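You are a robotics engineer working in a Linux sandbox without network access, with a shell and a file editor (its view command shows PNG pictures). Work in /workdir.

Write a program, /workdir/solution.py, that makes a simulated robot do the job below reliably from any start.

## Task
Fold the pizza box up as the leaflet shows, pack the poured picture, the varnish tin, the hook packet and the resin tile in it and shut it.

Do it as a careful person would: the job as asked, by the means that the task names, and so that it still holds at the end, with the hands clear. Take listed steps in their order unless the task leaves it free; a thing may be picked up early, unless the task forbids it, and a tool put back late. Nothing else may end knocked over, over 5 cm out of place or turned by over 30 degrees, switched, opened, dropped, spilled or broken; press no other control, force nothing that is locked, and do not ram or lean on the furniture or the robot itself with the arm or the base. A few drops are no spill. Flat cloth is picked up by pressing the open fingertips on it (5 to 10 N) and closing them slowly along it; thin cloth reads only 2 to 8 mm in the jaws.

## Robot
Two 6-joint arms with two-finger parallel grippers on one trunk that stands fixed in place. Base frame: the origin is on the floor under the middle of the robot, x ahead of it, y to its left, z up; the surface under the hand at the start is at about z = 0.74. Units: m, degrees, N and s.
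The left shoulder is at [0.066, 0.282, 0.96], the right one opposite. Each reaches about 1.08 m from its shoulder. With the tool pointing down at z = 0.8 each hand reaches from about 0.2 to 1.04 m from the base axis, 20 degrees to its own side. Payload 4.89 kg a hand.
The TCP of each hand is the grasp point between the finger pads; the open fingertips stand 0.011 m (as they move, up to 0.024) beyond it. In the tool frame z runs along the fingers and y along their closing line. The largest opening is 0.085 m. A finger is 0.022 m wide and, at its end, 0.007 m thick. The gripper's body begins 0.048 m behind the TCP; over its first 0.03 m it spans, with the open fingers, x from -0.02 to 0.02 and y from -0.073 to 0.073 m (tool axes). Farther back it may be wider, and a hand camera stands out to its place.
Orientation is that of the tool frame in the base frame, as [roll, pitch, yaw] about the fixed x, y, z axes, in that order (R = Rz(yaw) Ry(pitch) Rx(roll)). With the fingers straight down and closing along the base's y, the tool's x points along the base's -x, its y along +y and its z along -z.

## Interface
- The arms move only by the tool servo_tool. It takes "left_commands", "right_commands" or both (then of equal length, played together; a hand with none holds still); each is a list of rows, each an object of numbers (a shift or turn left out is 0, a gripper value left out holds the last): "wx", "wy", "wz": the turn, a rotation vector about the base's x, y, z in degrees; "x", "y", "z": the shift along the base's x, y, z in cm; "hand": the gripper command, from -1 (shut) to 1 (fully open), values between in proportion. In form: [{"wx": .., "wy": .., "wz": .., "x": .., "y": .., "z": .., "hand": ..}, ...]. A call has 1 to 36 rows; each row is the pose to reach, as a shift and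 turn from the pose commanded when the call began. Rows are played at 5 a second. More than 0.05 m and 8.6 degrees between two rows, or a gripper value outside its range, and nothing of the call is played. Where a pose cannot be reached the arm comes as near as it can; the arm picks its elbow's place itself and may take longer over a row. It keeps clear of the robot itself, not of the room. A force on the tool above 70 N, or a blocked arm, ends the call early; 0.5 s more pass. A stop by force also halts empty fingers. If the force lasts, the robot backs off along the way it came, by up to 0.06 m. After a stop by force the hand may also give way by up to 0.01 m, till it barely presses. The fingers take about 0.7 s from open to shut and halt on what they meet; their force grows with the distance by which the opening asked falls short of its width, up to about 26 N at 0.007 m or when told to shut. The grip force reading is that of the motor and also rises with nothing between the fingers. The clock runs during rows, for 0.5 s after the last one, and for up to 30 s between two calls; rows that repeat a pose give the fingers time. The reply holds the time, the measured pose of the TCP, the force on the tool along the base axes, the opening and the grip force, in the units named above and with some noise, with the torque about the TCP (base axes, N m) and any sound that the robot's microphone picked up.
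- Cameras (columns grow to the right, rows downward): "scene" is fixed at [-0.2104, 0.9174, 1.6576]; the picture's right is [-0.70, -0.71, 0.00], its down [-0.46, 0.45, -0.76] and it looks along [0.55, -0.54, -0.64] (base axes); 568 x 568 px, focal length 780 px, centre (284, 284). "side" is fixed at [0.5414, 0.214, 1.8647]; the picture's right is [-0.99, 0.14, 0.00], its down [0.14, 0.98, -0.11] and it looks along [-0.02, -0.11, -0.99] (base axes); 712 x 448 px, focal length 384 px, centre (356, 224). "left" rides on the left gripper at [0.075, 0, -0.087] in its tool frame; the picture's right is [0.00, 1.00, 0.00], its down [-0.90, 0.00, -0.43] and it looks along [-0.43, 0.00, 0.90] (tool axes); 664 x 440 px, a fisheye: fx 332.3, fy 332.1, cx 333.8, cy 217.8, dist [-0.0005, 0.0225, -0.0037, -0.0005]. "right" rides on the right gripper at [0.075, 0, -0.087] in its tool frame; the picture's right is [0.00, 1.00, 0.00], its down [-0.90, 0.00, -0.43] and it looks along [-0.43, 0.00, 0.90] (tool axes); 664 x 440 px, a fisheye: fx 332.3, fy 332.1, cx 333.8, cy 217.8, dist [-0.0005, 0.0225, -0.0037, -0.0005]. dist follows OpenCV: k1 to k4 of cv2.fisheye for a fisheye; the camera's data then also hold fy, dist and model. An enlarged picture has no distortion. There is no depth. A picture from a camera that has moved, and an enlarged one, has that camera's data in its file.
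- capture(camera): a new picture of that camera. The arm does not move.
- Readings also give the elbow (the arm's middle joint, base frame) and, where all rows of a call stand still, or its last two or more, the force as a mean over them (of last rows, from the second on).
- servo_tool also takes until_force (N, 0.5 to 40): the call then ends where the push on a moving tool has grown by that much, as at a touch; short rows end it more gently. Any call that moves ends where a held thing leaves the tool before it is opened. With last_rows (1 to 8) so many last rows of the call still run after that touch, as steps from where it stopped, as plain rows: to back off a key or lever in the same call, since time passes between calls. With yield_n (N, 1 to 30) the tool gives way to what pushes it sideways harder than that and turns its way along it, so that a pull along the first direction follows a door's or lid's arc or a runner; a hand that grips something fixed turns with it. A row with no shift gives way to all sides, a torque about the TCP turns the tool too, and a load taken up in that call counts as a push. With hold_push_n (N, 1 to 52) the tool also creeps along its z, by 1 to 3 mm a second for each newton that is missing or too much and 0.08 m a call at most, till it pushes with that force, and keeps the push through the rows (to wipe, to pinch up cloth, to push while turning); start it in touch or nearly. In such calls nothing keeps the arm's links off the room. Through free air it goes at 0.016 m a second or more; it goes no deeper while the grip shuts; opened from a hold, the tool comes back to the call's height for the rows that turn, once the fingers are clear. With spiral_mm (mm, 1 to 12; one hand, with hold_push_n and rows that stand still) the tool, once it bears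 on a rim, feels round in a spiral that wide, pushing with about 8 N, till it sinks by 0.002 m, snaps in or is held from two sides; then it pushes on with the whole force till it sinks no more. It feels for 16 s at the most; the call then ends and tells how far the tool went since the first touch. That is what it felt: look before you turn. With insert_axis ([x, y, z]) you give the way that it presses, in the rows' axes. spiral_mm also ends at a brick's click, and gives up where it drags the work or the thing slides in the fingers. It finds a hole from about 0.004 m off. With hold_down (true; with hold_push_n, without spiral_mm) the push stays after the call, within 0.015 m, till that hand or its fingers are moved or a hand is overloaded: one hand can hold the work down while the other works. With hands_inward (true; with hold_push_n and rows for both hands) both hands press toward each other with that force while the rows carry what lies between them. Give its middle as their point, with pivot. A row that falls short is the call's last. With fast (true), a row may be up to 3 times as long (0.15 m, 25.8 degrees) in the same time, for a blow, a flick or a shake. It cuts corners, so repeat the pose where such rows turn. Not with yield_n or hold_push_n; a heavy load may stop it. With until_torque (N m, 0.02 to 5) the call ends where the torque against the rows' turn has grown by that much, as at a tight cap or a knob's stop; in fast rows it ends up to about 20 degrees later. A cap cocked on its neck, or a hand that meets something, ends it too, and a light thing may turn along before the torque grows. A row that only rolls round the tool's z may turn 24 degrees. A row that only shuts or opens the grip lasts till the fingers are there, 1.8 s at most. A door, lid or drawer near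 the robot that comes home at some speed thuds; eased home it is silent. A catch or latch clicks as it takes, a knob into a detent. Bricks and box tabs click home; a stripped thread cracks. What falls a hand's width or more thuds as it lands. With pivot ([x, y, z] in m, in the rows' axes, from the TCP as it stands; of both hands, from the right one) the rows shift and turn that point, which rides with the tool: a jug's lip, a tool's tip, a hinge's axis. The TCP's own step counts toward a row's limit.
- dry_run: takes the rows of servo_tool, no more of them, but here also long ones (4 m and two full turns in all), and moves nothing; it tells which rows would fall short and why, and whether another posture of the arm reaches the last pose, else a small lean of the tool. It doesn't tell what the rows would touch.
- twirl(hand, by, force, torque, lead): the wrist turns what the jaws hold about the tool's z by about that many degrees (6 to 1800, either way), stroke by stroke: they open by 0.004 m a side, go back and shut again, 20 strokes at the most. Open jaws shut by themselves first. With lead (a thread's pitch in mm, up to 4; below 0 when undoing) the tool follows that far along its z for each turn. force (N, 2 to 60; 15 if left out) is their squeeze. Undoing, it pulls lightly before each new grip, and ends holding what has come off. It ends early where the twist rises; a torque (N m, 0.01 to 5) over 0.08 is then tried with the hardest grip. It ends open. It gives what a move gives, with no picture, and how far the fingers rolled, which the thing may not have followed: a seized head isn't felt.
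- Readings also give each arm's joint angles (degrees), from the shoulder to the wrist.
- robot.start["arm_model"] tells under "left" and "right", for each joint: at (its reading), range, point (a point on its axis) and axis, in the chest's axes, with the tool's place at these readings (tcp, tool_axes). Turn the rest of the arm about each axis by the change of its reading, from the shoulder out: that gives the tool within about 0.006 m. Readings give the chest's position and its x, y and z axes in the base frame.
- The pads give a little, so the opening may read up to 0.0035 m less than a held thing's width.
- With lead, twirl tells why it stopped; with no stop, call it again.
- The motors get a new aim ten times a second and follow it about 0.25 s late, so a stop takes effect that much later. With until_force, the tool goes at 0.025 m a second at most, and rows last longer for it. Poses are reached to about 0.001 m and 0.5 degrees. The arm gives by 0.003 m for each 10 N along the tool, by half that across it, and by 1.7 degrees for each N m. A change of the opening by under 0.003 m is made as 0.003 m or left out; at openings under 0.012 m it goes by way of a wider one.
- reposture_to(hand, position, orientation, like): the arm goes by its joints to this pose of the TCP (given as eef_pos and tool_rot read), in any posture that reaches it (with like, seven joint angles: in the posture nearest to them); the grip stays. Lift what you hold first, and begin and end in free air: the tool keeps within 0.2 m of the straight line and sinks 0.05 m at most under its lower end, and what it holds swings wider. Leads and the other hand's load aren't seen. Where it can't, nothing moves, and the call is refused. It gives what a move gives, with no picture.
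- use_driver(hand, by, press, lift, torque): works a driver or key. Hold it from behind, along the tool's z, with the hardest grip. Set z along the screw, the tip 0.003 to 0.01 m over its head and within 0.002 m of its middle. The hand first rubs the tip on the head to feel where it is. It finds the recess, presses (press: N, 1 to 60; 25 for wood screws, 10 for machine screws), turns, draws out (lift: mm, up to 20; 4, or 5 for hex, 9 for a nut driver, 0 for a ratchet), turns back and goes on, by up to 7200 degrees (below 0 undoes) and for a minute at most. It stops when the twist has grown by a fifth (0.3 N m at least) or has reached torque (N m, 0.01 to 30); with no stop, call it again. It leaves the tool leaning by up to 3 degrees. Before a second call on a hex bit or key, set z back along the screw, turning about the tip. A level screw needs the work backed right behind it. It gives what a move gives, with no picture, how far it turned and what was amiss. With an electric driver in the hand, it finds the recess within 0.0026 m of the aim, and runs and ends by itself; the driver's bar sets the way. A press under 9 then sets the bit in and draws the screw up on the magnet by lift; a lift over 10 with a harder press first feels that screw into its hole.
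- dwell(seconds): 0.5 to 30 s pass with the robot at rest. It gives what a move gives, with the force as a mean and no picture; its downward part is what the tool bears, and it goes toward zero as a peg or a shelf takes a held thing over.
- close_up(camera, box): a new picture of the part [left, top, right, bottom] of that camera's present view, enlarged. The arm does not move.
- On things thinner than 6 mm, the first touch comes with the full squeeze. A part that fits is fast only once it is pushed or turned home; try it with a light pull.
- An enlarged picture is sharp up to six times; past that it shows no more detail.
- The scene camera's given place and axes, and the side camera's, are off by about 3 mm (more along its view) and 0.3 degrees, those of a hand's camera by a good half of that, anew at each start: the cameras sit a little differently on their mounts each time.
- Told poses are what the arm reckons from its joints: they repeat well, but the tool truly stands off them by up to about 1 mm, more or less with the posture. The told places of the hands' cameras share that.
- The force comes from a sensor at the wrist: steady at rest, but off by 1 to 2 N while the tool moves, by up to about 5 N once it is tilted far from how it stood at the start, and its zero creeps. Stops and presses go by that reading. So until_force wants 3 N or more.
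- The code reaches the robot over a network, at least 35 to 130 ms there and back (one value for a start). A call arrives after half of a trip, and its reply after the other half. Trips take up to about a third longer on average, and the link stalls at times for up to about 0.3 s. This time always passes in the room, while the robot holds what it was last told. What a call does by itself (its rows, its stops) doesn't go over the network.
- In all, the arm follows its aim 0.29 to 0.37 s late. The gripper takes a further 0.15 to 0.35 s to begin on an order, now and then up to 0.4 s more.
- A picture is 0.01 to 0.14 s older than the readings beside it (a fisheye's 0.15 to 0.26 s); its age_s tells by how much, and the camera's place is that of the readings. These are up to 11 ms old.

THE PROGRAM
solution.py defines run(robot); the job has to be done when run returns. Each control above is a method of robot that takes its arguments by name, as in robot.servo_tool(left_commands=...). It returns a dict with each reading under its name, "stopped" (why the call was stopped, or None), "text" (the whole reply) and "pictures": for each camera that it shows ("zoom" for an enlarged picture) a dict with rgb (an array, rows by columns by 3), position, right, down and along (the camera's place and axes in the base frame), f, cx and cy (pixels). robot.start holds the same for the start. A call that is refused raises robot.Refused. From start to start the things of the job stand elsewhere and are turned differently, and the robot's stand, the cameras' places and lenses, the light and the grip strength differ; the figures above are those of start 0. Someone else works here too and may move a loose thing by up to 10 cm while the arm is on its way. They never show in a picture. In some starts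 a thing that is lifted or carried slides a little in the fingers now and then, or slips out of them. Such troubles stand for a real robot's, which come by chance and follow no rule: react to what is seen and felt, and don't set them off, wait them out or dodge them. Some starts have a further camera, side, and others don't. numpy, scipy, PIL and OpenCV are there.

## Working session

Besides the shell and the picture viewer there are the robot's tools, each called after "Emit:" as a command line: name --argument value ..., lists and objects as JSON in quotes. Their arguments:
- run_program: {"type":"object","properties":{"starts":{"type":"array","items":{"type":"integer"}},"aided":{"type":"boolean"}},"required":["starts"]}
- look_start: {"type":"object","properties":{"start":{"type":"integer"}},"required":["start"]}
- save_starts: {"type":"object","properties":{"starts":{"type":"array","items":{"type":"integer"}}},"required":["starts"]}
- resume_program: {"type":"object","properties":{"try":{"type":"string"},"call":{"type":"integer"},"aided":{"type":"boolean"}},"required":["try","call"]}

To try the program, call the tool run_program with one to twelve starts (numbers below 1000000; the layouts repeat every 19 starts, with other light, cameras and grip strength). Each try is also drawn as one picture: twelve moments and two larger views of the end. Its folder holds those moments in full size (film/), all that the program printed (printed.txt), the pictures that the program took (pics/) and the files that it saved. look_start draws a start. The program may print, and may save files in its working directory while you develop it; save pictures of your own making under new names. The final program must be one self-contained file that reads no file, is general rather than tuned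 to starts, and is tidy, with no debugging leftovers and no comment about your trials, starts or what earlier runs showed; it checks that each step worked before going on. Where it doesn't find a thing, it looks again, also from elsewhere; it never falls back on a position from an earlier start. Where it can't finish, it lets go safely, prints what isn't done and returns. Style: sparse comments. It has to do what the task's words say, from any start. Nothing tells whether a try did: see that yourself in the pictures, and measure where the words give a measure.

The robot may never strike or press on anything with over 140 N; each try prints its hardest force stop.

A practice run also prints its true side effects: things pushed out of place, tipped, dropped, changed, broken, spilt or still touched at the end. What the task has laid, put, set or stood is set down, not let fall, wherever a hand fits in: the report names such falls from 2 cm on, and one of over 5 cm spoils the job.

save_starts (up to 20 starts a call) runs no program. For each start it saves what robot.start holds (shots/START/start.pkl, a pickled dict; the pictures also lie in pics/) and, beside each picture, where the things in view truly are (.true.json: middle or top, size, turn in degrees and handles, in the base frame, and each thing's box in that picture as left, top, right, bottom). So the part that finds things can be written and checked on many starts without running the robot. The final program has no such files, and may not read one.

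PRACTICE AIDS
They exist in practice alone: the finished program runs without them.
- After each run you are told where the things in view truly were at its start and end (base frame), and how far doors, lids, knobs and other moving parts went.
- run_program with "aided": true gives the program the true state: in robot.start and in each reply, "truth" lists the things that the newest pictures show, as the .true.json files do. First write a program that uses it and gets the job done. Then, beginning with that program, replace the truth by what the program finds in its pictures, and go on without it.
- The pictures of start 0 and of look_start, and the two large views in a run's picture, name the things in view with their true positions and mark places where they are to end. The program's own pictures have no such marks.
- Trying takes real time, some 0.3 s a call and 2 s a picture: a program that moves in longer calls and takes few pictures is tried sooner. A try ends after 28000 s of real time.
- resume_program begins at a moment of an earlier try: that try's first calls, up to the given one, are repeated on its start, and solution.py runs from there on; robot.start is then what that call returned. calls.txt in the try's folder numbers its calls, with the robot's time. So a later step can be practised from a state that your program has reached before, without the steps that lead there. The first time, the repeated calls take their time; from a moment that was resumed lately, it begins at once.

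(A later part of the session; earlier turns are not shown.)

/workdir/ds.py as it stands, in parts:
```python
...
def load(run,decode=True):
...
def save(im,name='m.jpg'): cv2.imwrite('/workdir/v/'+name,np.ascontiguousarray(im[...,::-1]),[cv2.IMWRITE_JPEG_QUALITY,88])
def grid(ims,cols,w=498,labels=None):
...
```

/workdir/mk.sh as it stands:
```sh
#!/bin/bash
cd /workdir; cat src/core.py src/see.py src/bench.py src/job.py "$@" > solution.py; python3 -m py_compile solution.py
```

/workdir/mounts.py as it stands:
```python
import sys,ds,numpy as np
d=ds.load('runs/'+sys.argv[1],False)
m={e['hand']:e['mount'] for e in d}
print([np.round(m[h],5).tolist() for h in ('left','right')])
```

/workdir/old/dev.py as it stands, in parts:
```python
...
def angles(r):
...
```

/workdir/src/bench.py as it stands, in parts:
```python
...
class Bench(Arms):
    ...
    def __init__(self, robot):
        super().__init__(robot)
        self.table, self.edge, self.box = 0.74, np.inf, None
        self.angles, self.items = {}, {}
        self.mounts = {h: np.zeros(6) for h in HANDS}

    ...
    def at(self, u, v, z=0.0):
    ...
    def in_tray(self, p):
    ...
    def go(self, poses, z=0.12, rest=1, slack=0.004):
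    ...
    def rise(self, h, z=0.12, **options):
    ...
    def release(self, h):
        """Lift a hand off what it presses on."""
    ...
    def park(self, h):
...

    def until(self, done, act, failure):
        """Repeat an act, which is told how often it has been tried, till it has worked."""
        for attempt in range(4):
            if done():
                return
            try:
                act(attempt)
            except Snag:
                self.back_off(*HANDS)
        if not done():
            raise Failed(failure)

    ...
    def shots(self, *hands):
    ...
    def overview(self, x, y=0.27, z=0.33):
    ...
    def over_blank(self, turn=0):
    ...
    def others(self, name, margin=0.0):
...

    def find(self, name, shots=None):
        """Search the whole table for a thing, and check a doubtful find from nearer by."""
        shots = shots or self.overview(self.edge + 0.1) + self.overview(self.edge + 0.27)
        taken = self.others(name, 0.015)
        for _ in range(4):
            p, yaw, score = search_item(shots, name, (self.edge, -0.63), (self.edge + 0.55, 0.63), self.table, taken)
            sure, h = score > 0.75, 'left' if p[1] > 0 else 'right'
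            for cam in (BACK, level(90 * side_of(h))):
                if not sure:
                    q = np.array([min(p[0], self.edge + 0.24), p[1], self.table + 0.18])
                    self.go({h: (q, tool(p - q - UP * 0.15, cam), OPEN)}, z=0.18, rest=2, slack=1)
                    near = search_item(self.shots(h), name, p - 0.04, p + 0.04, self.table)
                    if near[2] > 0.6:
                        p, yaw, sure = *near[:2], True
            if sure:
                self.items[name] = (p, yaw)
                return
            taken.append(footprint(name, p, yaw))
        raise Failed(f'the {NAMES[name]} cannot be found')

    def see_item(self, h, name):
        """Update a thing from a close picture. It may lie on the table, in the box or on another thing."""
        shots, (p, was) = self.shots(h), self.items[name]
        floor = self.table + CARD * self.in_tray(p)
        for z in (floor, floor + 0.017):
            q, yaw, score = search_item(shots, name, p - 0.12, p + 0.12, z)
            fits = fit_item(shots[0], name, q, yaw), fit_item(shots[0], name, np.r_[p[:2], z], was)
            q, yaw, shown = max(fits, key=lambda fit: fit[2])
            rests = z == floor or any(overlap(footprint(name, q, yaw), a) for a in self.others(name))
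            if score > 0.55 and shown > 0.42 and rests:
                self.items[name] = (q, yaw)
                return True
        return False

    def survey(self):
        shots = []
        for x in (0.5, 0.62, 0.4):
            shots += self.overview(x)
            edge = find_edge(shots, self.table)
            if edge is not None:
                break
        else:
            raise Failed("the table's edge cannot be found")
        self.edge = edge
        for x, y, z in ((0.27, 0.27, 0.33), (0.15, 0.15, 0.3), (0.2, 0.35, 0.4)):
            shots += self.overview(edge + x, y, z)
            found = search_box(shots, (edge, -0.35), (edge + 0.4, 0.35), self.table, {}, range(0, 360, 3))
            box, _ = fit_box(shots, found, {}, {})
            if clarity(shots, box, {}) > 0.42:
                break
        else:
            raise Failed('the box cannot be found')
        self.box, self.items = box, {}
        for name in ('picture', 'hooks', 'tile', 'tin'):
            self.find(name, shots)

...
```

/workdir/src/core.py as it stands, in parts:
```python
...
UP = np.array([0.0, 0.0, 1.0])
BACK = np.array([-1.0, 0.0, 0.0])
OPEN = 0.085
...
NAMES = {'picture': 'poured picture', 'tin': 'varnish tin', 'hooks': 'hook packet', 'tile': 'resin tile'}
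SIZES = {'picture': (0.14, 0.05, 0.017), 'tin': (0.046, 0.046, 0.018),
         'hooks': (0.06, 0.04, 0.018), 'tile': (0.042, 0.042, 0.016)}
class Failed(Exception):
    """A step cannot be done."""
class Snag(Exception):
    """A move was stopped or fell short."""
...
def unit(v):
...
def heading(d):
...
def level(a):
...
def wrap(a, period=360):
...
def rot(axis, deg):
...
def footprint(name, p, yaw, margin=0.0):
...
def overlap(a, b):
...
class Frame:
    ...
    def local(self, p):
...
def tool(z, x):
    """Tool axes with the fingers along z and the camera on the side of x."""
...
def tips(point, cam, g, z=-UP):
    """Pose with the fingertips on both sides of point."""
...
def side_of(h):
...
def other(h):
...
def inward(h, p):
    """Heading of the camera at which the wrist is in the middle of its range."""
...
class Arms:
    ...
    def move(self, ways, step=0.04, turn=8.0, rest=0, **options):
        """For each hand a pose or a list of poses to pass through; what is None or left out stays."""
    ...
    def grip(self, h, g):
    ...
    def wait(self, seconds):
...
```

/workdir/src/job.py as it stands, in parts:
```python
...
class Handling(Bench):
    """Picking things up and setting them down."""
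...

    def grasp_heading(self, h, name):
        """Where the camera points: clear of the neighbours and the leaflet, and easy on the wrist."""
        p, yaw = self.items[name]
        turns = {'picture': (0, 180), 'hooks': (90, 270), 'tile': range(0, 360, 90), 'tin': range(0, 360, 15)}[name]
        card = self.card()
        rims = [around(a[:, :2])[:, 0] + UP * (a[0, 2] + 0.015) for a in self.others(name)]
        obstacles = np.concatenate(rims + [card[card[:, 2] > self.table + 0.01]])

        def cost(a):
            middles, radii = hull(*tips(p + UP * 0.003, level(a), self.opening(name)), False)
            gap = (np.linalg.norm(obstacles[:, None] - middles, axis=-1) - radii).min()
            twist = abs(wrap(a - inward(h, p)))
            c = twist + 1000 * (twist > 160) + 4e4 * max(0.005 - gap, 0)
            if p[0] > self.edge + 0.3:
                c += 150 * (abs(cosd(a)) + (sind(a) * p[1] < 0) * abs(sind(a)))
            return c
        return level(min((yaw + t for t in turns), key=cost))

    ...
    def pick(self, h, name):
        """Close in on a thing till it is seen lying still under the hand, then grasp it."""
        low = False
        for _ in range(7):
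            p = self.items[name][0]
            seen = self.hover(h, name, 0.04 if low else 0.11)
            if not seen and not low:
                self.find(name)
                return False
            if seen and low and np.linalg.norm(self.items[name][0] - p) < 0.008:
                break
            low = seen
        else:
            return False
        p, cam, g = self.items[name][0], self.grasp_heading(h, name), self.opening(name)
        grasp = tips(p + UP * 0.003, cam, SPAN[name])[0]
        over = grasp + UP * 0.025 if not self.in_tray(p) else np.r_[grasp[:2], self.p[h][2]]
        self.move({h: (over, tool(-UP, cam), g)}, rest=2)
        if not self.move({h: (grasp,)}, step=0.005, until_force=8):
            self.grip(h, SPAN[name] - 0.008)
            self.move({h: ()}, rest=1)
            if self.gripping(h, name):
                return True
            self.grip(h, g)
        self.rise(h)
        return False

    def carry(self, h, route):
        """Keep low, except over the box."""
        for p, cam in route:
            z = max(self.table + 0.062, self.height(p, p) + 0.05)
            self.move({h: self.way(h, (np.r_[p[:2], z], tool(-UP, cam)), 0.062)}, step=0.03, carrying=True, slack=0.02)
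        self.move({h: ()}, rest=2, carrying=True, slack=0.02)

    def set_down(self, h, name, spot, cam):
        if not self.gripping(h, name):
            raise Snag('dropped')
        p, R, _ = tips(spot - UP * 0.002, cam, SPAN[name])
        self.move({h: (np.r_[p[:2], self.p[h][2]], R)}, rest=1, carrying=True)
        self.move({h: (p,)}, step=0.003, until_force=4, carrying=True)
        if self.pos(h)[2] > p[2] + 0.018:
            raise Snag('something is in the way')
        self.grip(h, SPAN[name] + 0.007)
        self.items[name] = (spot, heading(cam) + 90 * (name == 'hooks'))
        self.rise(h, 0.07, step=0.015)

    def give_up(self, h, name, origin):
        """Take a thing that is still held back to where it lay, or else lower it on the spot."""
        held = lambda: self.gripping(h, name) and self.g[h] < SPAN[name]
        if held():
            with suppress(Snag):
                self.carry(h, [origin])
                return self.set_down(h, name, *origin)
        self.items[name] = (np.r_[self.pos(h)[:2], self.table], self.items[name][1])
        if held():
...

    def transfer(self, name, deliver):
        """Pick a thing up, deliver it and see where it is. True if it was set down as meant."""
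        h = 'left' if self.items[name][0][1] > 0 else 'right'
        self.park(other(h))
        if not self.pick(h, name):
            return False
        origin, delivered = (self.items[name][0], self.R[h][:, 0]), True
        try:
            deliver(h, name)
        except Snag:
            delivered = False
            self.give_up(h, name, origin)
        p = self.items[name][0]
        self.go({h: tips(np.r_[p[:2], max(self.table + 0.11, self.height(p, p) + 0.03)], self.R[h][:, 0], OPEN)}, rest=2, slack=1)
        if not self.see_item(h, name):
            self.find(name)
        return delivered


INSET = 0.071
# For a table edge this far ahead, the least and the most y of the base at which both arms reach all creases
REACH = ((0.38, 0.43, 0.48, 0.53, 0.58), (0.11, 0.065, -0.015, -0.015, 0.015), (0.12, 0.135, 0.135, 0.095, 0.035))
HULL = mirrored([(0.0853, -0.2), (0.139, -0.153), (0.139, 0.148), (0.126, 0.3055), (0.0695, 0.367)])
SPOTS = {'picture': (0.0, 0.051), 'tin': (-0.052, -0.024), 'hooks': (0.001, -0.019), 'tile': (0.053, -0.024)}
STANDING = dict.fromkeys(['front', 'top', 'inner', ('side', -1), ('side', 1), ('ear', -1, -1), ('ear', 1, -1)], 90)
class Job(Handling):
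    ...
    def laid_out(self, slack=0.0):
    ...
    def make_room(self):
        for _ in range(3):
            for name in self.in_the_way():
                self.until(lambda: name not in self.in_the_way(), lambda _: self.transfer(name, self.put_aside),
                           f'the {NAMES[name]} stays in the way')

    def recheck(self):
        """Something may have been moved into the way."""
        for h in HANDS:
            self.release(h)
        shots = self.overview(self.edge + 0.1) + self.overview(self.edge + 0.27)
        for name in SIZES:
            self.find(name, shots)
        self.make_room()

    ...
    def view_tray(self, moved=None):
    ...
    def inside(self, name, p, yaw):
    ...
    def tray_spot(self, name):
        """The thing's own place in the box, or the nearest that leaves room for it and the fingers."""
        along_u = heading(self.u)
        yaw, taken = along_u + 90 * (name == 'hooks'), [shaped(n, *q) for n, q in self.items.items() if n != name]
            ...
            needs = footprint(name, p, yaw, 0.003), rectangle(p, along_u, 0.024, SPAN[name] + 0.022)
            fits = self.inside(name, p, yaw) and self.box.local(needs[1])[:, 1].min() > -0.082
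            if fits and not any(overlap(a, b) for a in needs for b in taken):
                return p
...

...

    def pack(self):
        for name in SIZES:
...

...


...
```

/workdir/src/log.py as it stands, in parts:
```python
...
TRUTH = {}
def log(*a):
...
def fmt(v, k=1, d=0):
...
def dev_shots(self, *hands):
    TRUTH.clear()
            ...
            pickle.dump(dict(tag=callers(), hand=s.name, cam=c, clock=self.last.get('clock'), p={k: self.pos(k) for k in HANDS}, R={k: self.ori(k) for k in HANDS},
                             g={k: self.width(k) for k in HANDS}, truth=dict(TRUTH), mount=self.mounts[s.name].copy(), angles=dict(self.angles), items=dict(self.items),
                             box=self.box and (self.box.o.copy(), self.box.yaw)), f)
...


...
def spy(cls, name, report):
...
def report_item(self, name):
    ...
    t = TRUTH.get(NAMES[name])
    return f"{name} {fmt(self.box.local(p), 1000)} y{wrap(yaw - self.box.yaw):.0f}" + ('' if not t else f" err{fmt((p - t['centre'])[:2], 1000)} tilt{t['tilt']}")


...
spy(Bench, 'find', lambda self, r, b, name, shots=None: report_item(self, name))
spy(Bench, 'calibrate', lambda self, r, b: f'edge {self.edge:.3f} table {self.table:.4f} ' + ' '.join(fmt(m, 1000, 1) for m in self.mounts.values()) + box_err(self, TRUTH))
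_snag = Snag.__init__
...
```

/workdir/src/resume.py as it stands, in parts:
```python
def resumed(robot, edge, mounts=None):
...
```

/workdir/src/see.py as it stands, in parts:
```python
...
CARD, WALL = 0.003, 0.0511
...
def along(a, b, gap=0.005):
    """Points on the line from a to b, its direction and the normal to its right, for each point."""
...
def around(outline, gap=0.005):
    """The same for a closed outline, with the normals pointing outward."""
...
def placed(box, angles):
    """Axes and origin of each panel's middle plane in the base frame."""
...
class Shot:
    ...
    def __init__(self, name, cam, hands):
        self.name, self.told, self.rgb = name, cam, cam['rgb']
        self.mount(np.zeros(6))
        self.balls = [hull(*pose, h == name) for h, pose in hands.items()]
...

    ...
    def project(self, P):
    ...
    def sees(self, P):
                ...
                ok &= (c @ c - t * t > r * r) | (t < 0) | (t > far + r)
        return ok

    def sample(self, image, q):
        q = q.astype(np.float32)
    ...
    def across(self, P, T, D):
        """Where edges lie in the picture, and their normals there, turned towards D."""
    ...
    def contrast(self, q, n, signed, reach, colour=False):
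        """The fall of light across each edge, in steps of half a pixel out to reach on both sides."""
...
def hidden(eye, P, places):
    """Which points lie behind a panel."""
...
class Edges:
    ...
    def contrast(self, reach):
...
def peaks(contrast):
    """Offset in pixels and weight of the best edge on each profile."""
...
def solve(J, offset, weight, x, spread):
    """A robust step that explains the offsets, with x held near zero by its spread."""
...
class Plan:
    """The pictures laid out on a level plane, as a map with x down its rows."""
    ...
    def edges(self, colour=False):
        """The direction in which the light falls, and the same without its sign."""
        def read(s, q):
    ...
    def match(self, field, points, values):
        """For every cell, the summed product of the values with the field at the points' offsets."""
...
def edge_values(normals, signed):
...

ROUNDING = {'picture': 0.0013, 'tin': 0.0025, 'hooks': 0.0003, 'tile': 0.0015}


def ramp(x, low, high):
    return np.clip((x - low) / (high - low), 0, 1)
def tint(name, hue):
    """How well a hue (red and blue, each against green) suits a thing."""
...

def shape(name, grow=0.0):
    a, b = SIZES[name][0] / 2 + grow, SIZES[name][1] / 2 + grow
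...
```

```bash
cd /workdir; W=150 ./L 28 pack shut 048 | tail -32 | grep -v "go<park"; W=150 ./L 39 pack shut 048 | tail -24| grep -v "go<park"; W=150 ./L 44 slide_on XXX 048; grep -B3 -A5 'NO c0.51' runs/048_start23/log.txt | cut -c1-150; grep -h "track" runs/048*/log.txt | grep -o 'c0\.[0-9]*' | sort | uniq -c | head -12 | tr '\n' ' '
```

```text
714 pick<transfer L[7 507 26]f[0 1 0]w42 
719 carry<put_in L[185 507 62]f[-0 1 -0]w42 
724 carry<put_in L[185 30 62]f[-0 1 -0]w42 
728 carry<put_in L[77 -14 99]f[-0 1 0]w34 !!['stopped in row 13 (right hand): LEFT']
    !!SNAG carry<put_in ('stopped in row 13 (right hand): the held thing left the tool; the commanded pose is now the measur
730 go<transfer L[77 -14 121]f[0 1 -1]w85 
    see_item !!NO tile [77 -14 0] y123
735 go<look F[33 -206 341]f[0 -1 0]w85 L[32 334 341]f[-0 0 -0]w85 
738 go<look F[203 -205 341]f[-0 0 1]w85 L[201 334 341]f[0 1 -0]w85 
743 go<find F[172 18 180]f[-0 -0 1]w85 
    find tile [201 18 0] y90
750 go<look F[-0 -30 161]f[0 -0 -0]w85 
    track ok c0.78 moved[-1 -1]y-0.1 
755 go<hover F[201 19 121]f[-0 0 0]w85 
    see_item ok tile [202 19 0] y93
758 go<hover F[202 19 51]f[-0 -0 0]w85 
    see_item ok tile [202 20 0] y94
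760 pick<transfer F[202 20 51]f[-0 -0 0]w66 
761 pick<transfer F[202 20 25]f[-1 0 1]w66 
764 grip<pick F[202 20 25]f[-0 0 1]w42 
765 pick<transfer F[202 20 25]f[-0 0 1]w42 
768 carry<put_in F[53 -24 99]f[1 1 -0]w42 
769 carry<put_in F[53 -24 99]f[1 0 0]w42 
    track ok c0.74 moved[0 2]y-0.0 box[0.9 -0.1]y-0 
771 set_down<put_in F[52 -24 99]f[1 0 0]w42 
777 set_down<put_in F[53 -24 28]f[-0 -1 1]w42 
778 grip<set_down F[53 -24 28]f[-1 -0 0]w49 
780 rise<set_down F[53 -24 70]f[-0 -0 0]w49 
783 go<transfer F[53 -24 121]f[0 -0 0]w85 
    see_item ok tile [53 -26 3] y-90 err[-0 1] tilt180
== shut
742 go<hover L[253 486 121]f[1 0 -1]w85 
    see_item ok tile [255 487 0] y91 err[1 -1] tilt0
745 go<hover L[254 487 51]f[1 -0 -1]w85 
    see_item !!NO tile [255 487 0] y91 err[44 -75] tilt0
748 go<hover L[254 487 121]f[1 -0 -2]w85 
    see_item ok tile [212 415 0] y89 err[2 -3] tilt0
753 go<hover L[212 415 51]f[1 0 0]w85 
    see_item ok tile [209 413 0] y88 err[-2 -1] tilt0
755 pick<transfer L[209 414 50]f[-0 -0 -1]w66 
756 pick<transfer L[209 414 25]f[0 -0 -0]w66 
758 grip<pick L[209 414 25]f[1 0 -0]w42 
760 pick<transfer L[209 414 25]f[1 0 -0]w42 
764 carry<put_in L[185 414 62]f[-0 -0 -1]w42 
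768 carry<put_in L[185 31 62]f[1 -1 -0]w42 
772 carry<put_in L[53 -23 99]f[1 -1 -2]w42 
774 carry<put_in L[53 -23 99]f[1 -1 -2]w42 
    track ok c0.67 moved[-0 0]y-0.2 box[-0.9 -0.7]y0 
776 set_down<put_in L[53 -23 99]f[1 -0 -2]w42 
782 set_down<put_in L[53 -24 28]f[0 -1 -0]w42 
783 grip<set_down L[53 -23 28]f[0 1 -0]w49 
784 rise<set_down L[53 -23 70]f[0 0 -1]w49 
788 go<transfer L[53 -24 120]f[0 -1 -1]w85 
    see_item ok tile [56 -25 3] y90 err[1 1] tilt0
== shut
#### /workdir/runs/048_start44
== slide_on
== shut
794 go<slide_on F[-121 -0 31]f[1 0 -0]w85 box[1.2 2.1]y-0 
798 slide_on F[-67 -0 31]f[1 0 -0]w85 box[49.2 2.4]y-0 
800 rise<view_lid F[-121 -1 250]f[0 1 -1]w85 box[-4.0 2.4]y-0 
805 wait<view_lid  
809 go<look F[-0 -50 241]f[0 0 -0]w85 
    confirm ok c0.79 moved[-5 1]y0.1 box[0.7 1.7]y-0 back=87 lid=94/93 flap=87/87
814 go<park F[7 -402 261]f[1 1 -1]w85 box[0.7 1.7]y-0 
653 carry<put_in F[13 -230 61]f[-2 -2 -0]w42 
656 carry<put_in F[53 -24 100]f[-2 -1 -0]w42 
658 carry<put_in F[53 -24 100]f[-2 -0 -0]w42 
    track !!NO c0.51 moved[0 0]y0.0 box[-0.8 -0.3]y-1 
661 set_down<put_in F[53 -24 100]f[-2 -0 -0]w42 
667 set_down<put_in F[53 -24 29]f[-2 -1 1]w42 
669 grip<set_down F[53 -24 29]f[-1 -1 0]w49 
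670 rise<set_down F[53 -24 70]f[-1 -0 -1]w49 
673 go<transfer F[53 -24 120]f[-1 -0 -0]w85 
      1 c0.51       1 c0.54       1 c0.56       1 c0.59       1 c0.61       2 c0.62       1 c0.64       2 c0.65       3 c0.66       4 c0.67       1 c0.69       6 c0.70 
```

View /workdir/runs/048_start44/film.png

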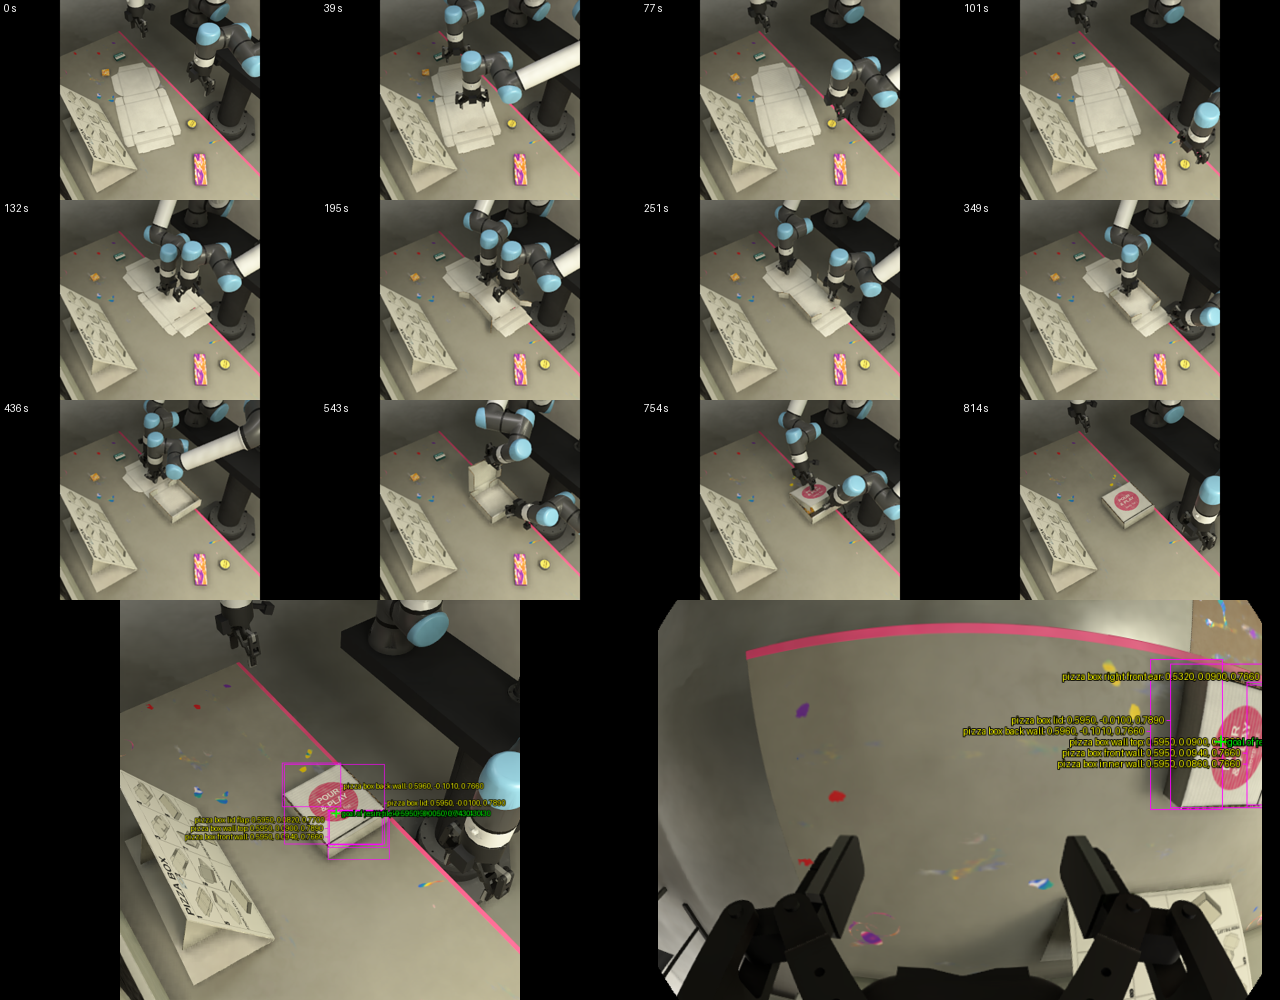

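```bash
cd /workdir && grep -A1 -B2 "== pack" runs/048_start44/log.txt | cut -c1-140; t=$(grep -B3 "== pack" runs/048_start44/log.txt | grep -o '^[0-9]*' | tail -1); grep -E " $((t-1))\.| $t\." runs/048_start44/calls.txt; grep calibrate runs/048_start44/log.txt | tail -1; python3 mounts.py 048_start44; grep -E "see_item|find" runs/048_start44/log.txt | cut -c1-70 | sed -n '1,9p'
```

```text
561 go<look F[-0 -30 161]f[1 0 -0]w85 box[1.3 0.1]y-0 
    track ok c0.82 moved[0 -2]y0.2 box[0.9 1.9]y-1 back=31 lid=3
== pack
567 go<hover F[141 -354 120]f[0 0 0]w85 box[0.9 1.9]y-1 
247 561.1 s servo_tool
248 561.1 s capture
249 561.2 s capture
    calibrate edge 0.479 table 0.7408 [1.3 0.0 0.1 2.4 -1.0 1.1] [-0.8 1.8 1.0 -2.0 3.0 -1.3] box[0.8 0.8]y-0
[[0.00134, 5e-05, 5e-05, 0.00239, -0.00099, 0.00114], [-0.00083, 0.00183, 0.001, -0.00199, 0.00305, -0.0013]]
    find picture [-148 -346 0] y161 err[2 -1] tilt0
    find hooks [51 444 0] y-70 err[-2 2] tilt0
    find tile [150 339 0] y176 err[-3 3] tilt0
    find tin [-197 -119 0] y110 err[-2 1] tilt0
    see_item ok tile [150 341 0] y176 err[-1 1] tilt0
    see_item ok tile [150 342 0] y176 err[-2 1] tilt0
    see_item ok tile [214 322 0] y108 err[-1 1] tilt0
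    see_item ok tin [-196 -119 0] y110 err[1 1] tilt0
    see_item ok tin [-198 -118 0] y110 err[-1 1] tilt0
```

```bash
cd /workdir && cat > src/x.py <<'EOF'


def drop(self, name, u, v, cam):
    h = 'left' if self.items[name][0][1] > 0 else 'right'
    self.park(other(h))
    if not self.pick(h, name):
        return log('no pick')
    a, b, _ = self.box.local(self.items[name][0])
    route = [(self.at(0.185, b), self.v), (self.at(0.185, 0.03), self.v)] if b > 0.15 else []
    self.carry(h, route + [(self.at(u, v), cam)])
    self.grip(h, OPEN)
    self.wait(1)
    for du, dv in ((0, 0), (-0.07, -0.06), (0.07, -0.06)):
        self.go({h: tips(self.at(u + du, v + dv, 0.14), -self.u, OPEN)}, rest=2, slack=1)
        self.shots(h)
    t = TRUTH.get(NAMES[name])
    log('DROP', name, t and (fmt(self.box.local(t['centre']), 1000), t['tilt']))
    if t:
        self.items[name] = (np.r_[t['centre'][:2], self.table], t['yaw'])
    return t and t['tilt'] in (0, 180) and not self.in_tray(self.items[name][0])


def run(robot):
    self = resumed(robot, 0.479, [[0.00134, 5e-05, 5e-05, 0.00239, -0.00099, 0.00114], [-0.00083, 0.00183, 0.001, -0.00199, 0.00305, -0.0013]])
    self.angles.update(STANDING)
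    log(list(self.items))
    rng = np.random.default_rng(SEED)
    for name in SIZES:
        for _ in range(3):
            d = rng.uniform(-0.018, 0.014)
            if name in ('picture', 'tin'):
                more = drop(self, name, rng.uniform(-0.02, 0.02), -0.093 + d, -self.u)
            else:
                more = drop(self, name, 0.0915 - d, rng.uniform(-0.03, 0.02), rot(UP, rng.uniform(-25, 25)) @ -self.u)
            if not more:
                break
SEED = 1
EOF
./mk.sh src/log.py src/resume.py src/x.py
```

```text
(no output)
```

Emit:
resume_program --try "048_start44" --call 249 --aided true

```text
start 44: the program ran to its end; ended at 721 s after 92 calls; force stops 0; side effects: home varnish was dropped, not set down; home hooks was dropped, not set down; picture: runs/049_start44/film.png
truly, at the start (base frame, m): pizza box middle [0.709, -0.025, 0.741], turned 160.0 degrees; poured picture middle [0.681, 0.353, 0.748], turned 142.0 degrees; pizza box inside top [0.708, -0.027, 0.743], turned 160.0 degrees; varnish tin middle [0.563, 0.153, 0.749], turned 24.0 degrees; hook packet middle [0.607, -0.462, 0.749], turned 178.0 degrees; resin tile middle [0.736, -0.397, 0.748], turned -114.0 degrees; pizza box right front ear middle [0.641, 0.129, 0.741], turned to -0.0 degrees (shut 90.0, open 0.0); pizza box right side middle [0.6, 0.014, 0.741], turned to 0.0 degrees (shut 90.0, open 0.0); pizza box lid middle [0.629, -0.248, 0.741], turned to 0.0 degrees (shut 90.0, open 0.0); pizza box lid flap middle [0.592, -0.352, 0.741], turned to 0.0 degrees (shut 90.0, open 0.0); pizza box right lid wing middle [0.529, -0.215, 0.741], turned to 0.0 degrees (shut 90.0, open 0.0); pizza box left lid wing middle [0.728, -0.286, 0.741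], turned to 0.0 degrees (shut 90.0, open 0.0); pizza box front wall middle [0.75, 0.089, 0.741], turned to -0.0 degrees (shut 90.0, open 0.0); pizza box wall top middle [0.759, 0.114, 0.741], turned to -0.0 degrees (shut 90.0, open 0.0); pizza box back wall middle [0.668, -0.139, 0.741], turned to -0.0 degrees (shut 90.0, open 0.0); pizza box inner wall middle [0.768, 0.14, 0.741], turned to 0.0 degrees (shut 90.0, open 0.0)
truly, at the end (base frame, m): 
truly, parts that move: pizza box right front ear turns from 90 (shut) to 0 (open) degrees: -0 at the start, -77.4 to 146.6 on the way, 89.6 at the end; pizza box right side turns from 90 (shut) to 0 (open) degrees: 0 at the start, 0 to 160.5 on the way, 90 at the end; pizza box lid turns from 90 (shut) to 0 (open) degrees: 0 at the start, -0.1 to 14.7 on the way, 2.1 at the end; pizza box lid flap turns from 90 (shut) to 0 (open) degrees: 0 at the start, 0 to 98.1 on the way, 56.8 at the end; pizza box right lid wing turns from 90 (shut) to 0 (open) degrees: 0 at the start, 0 to 160.6 on the way, 95.2 at the end; pizza box left lid wing turns from 90 (shut) to 0 (open) degrees: 0 at the start, 0 to 160.4 on the way, 95.1 at the end; pizza box front wall turns from 90 (shut) to 0 (open) degrees: -0 at the start, -0.2 to 90.6 on the way, 89.4 at the end; pizza box wall top turns from 90 (shut) to 0 (open) degrees: -0 at the start, -0.2 to 97.8 on the way, 92.5 at the end
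```

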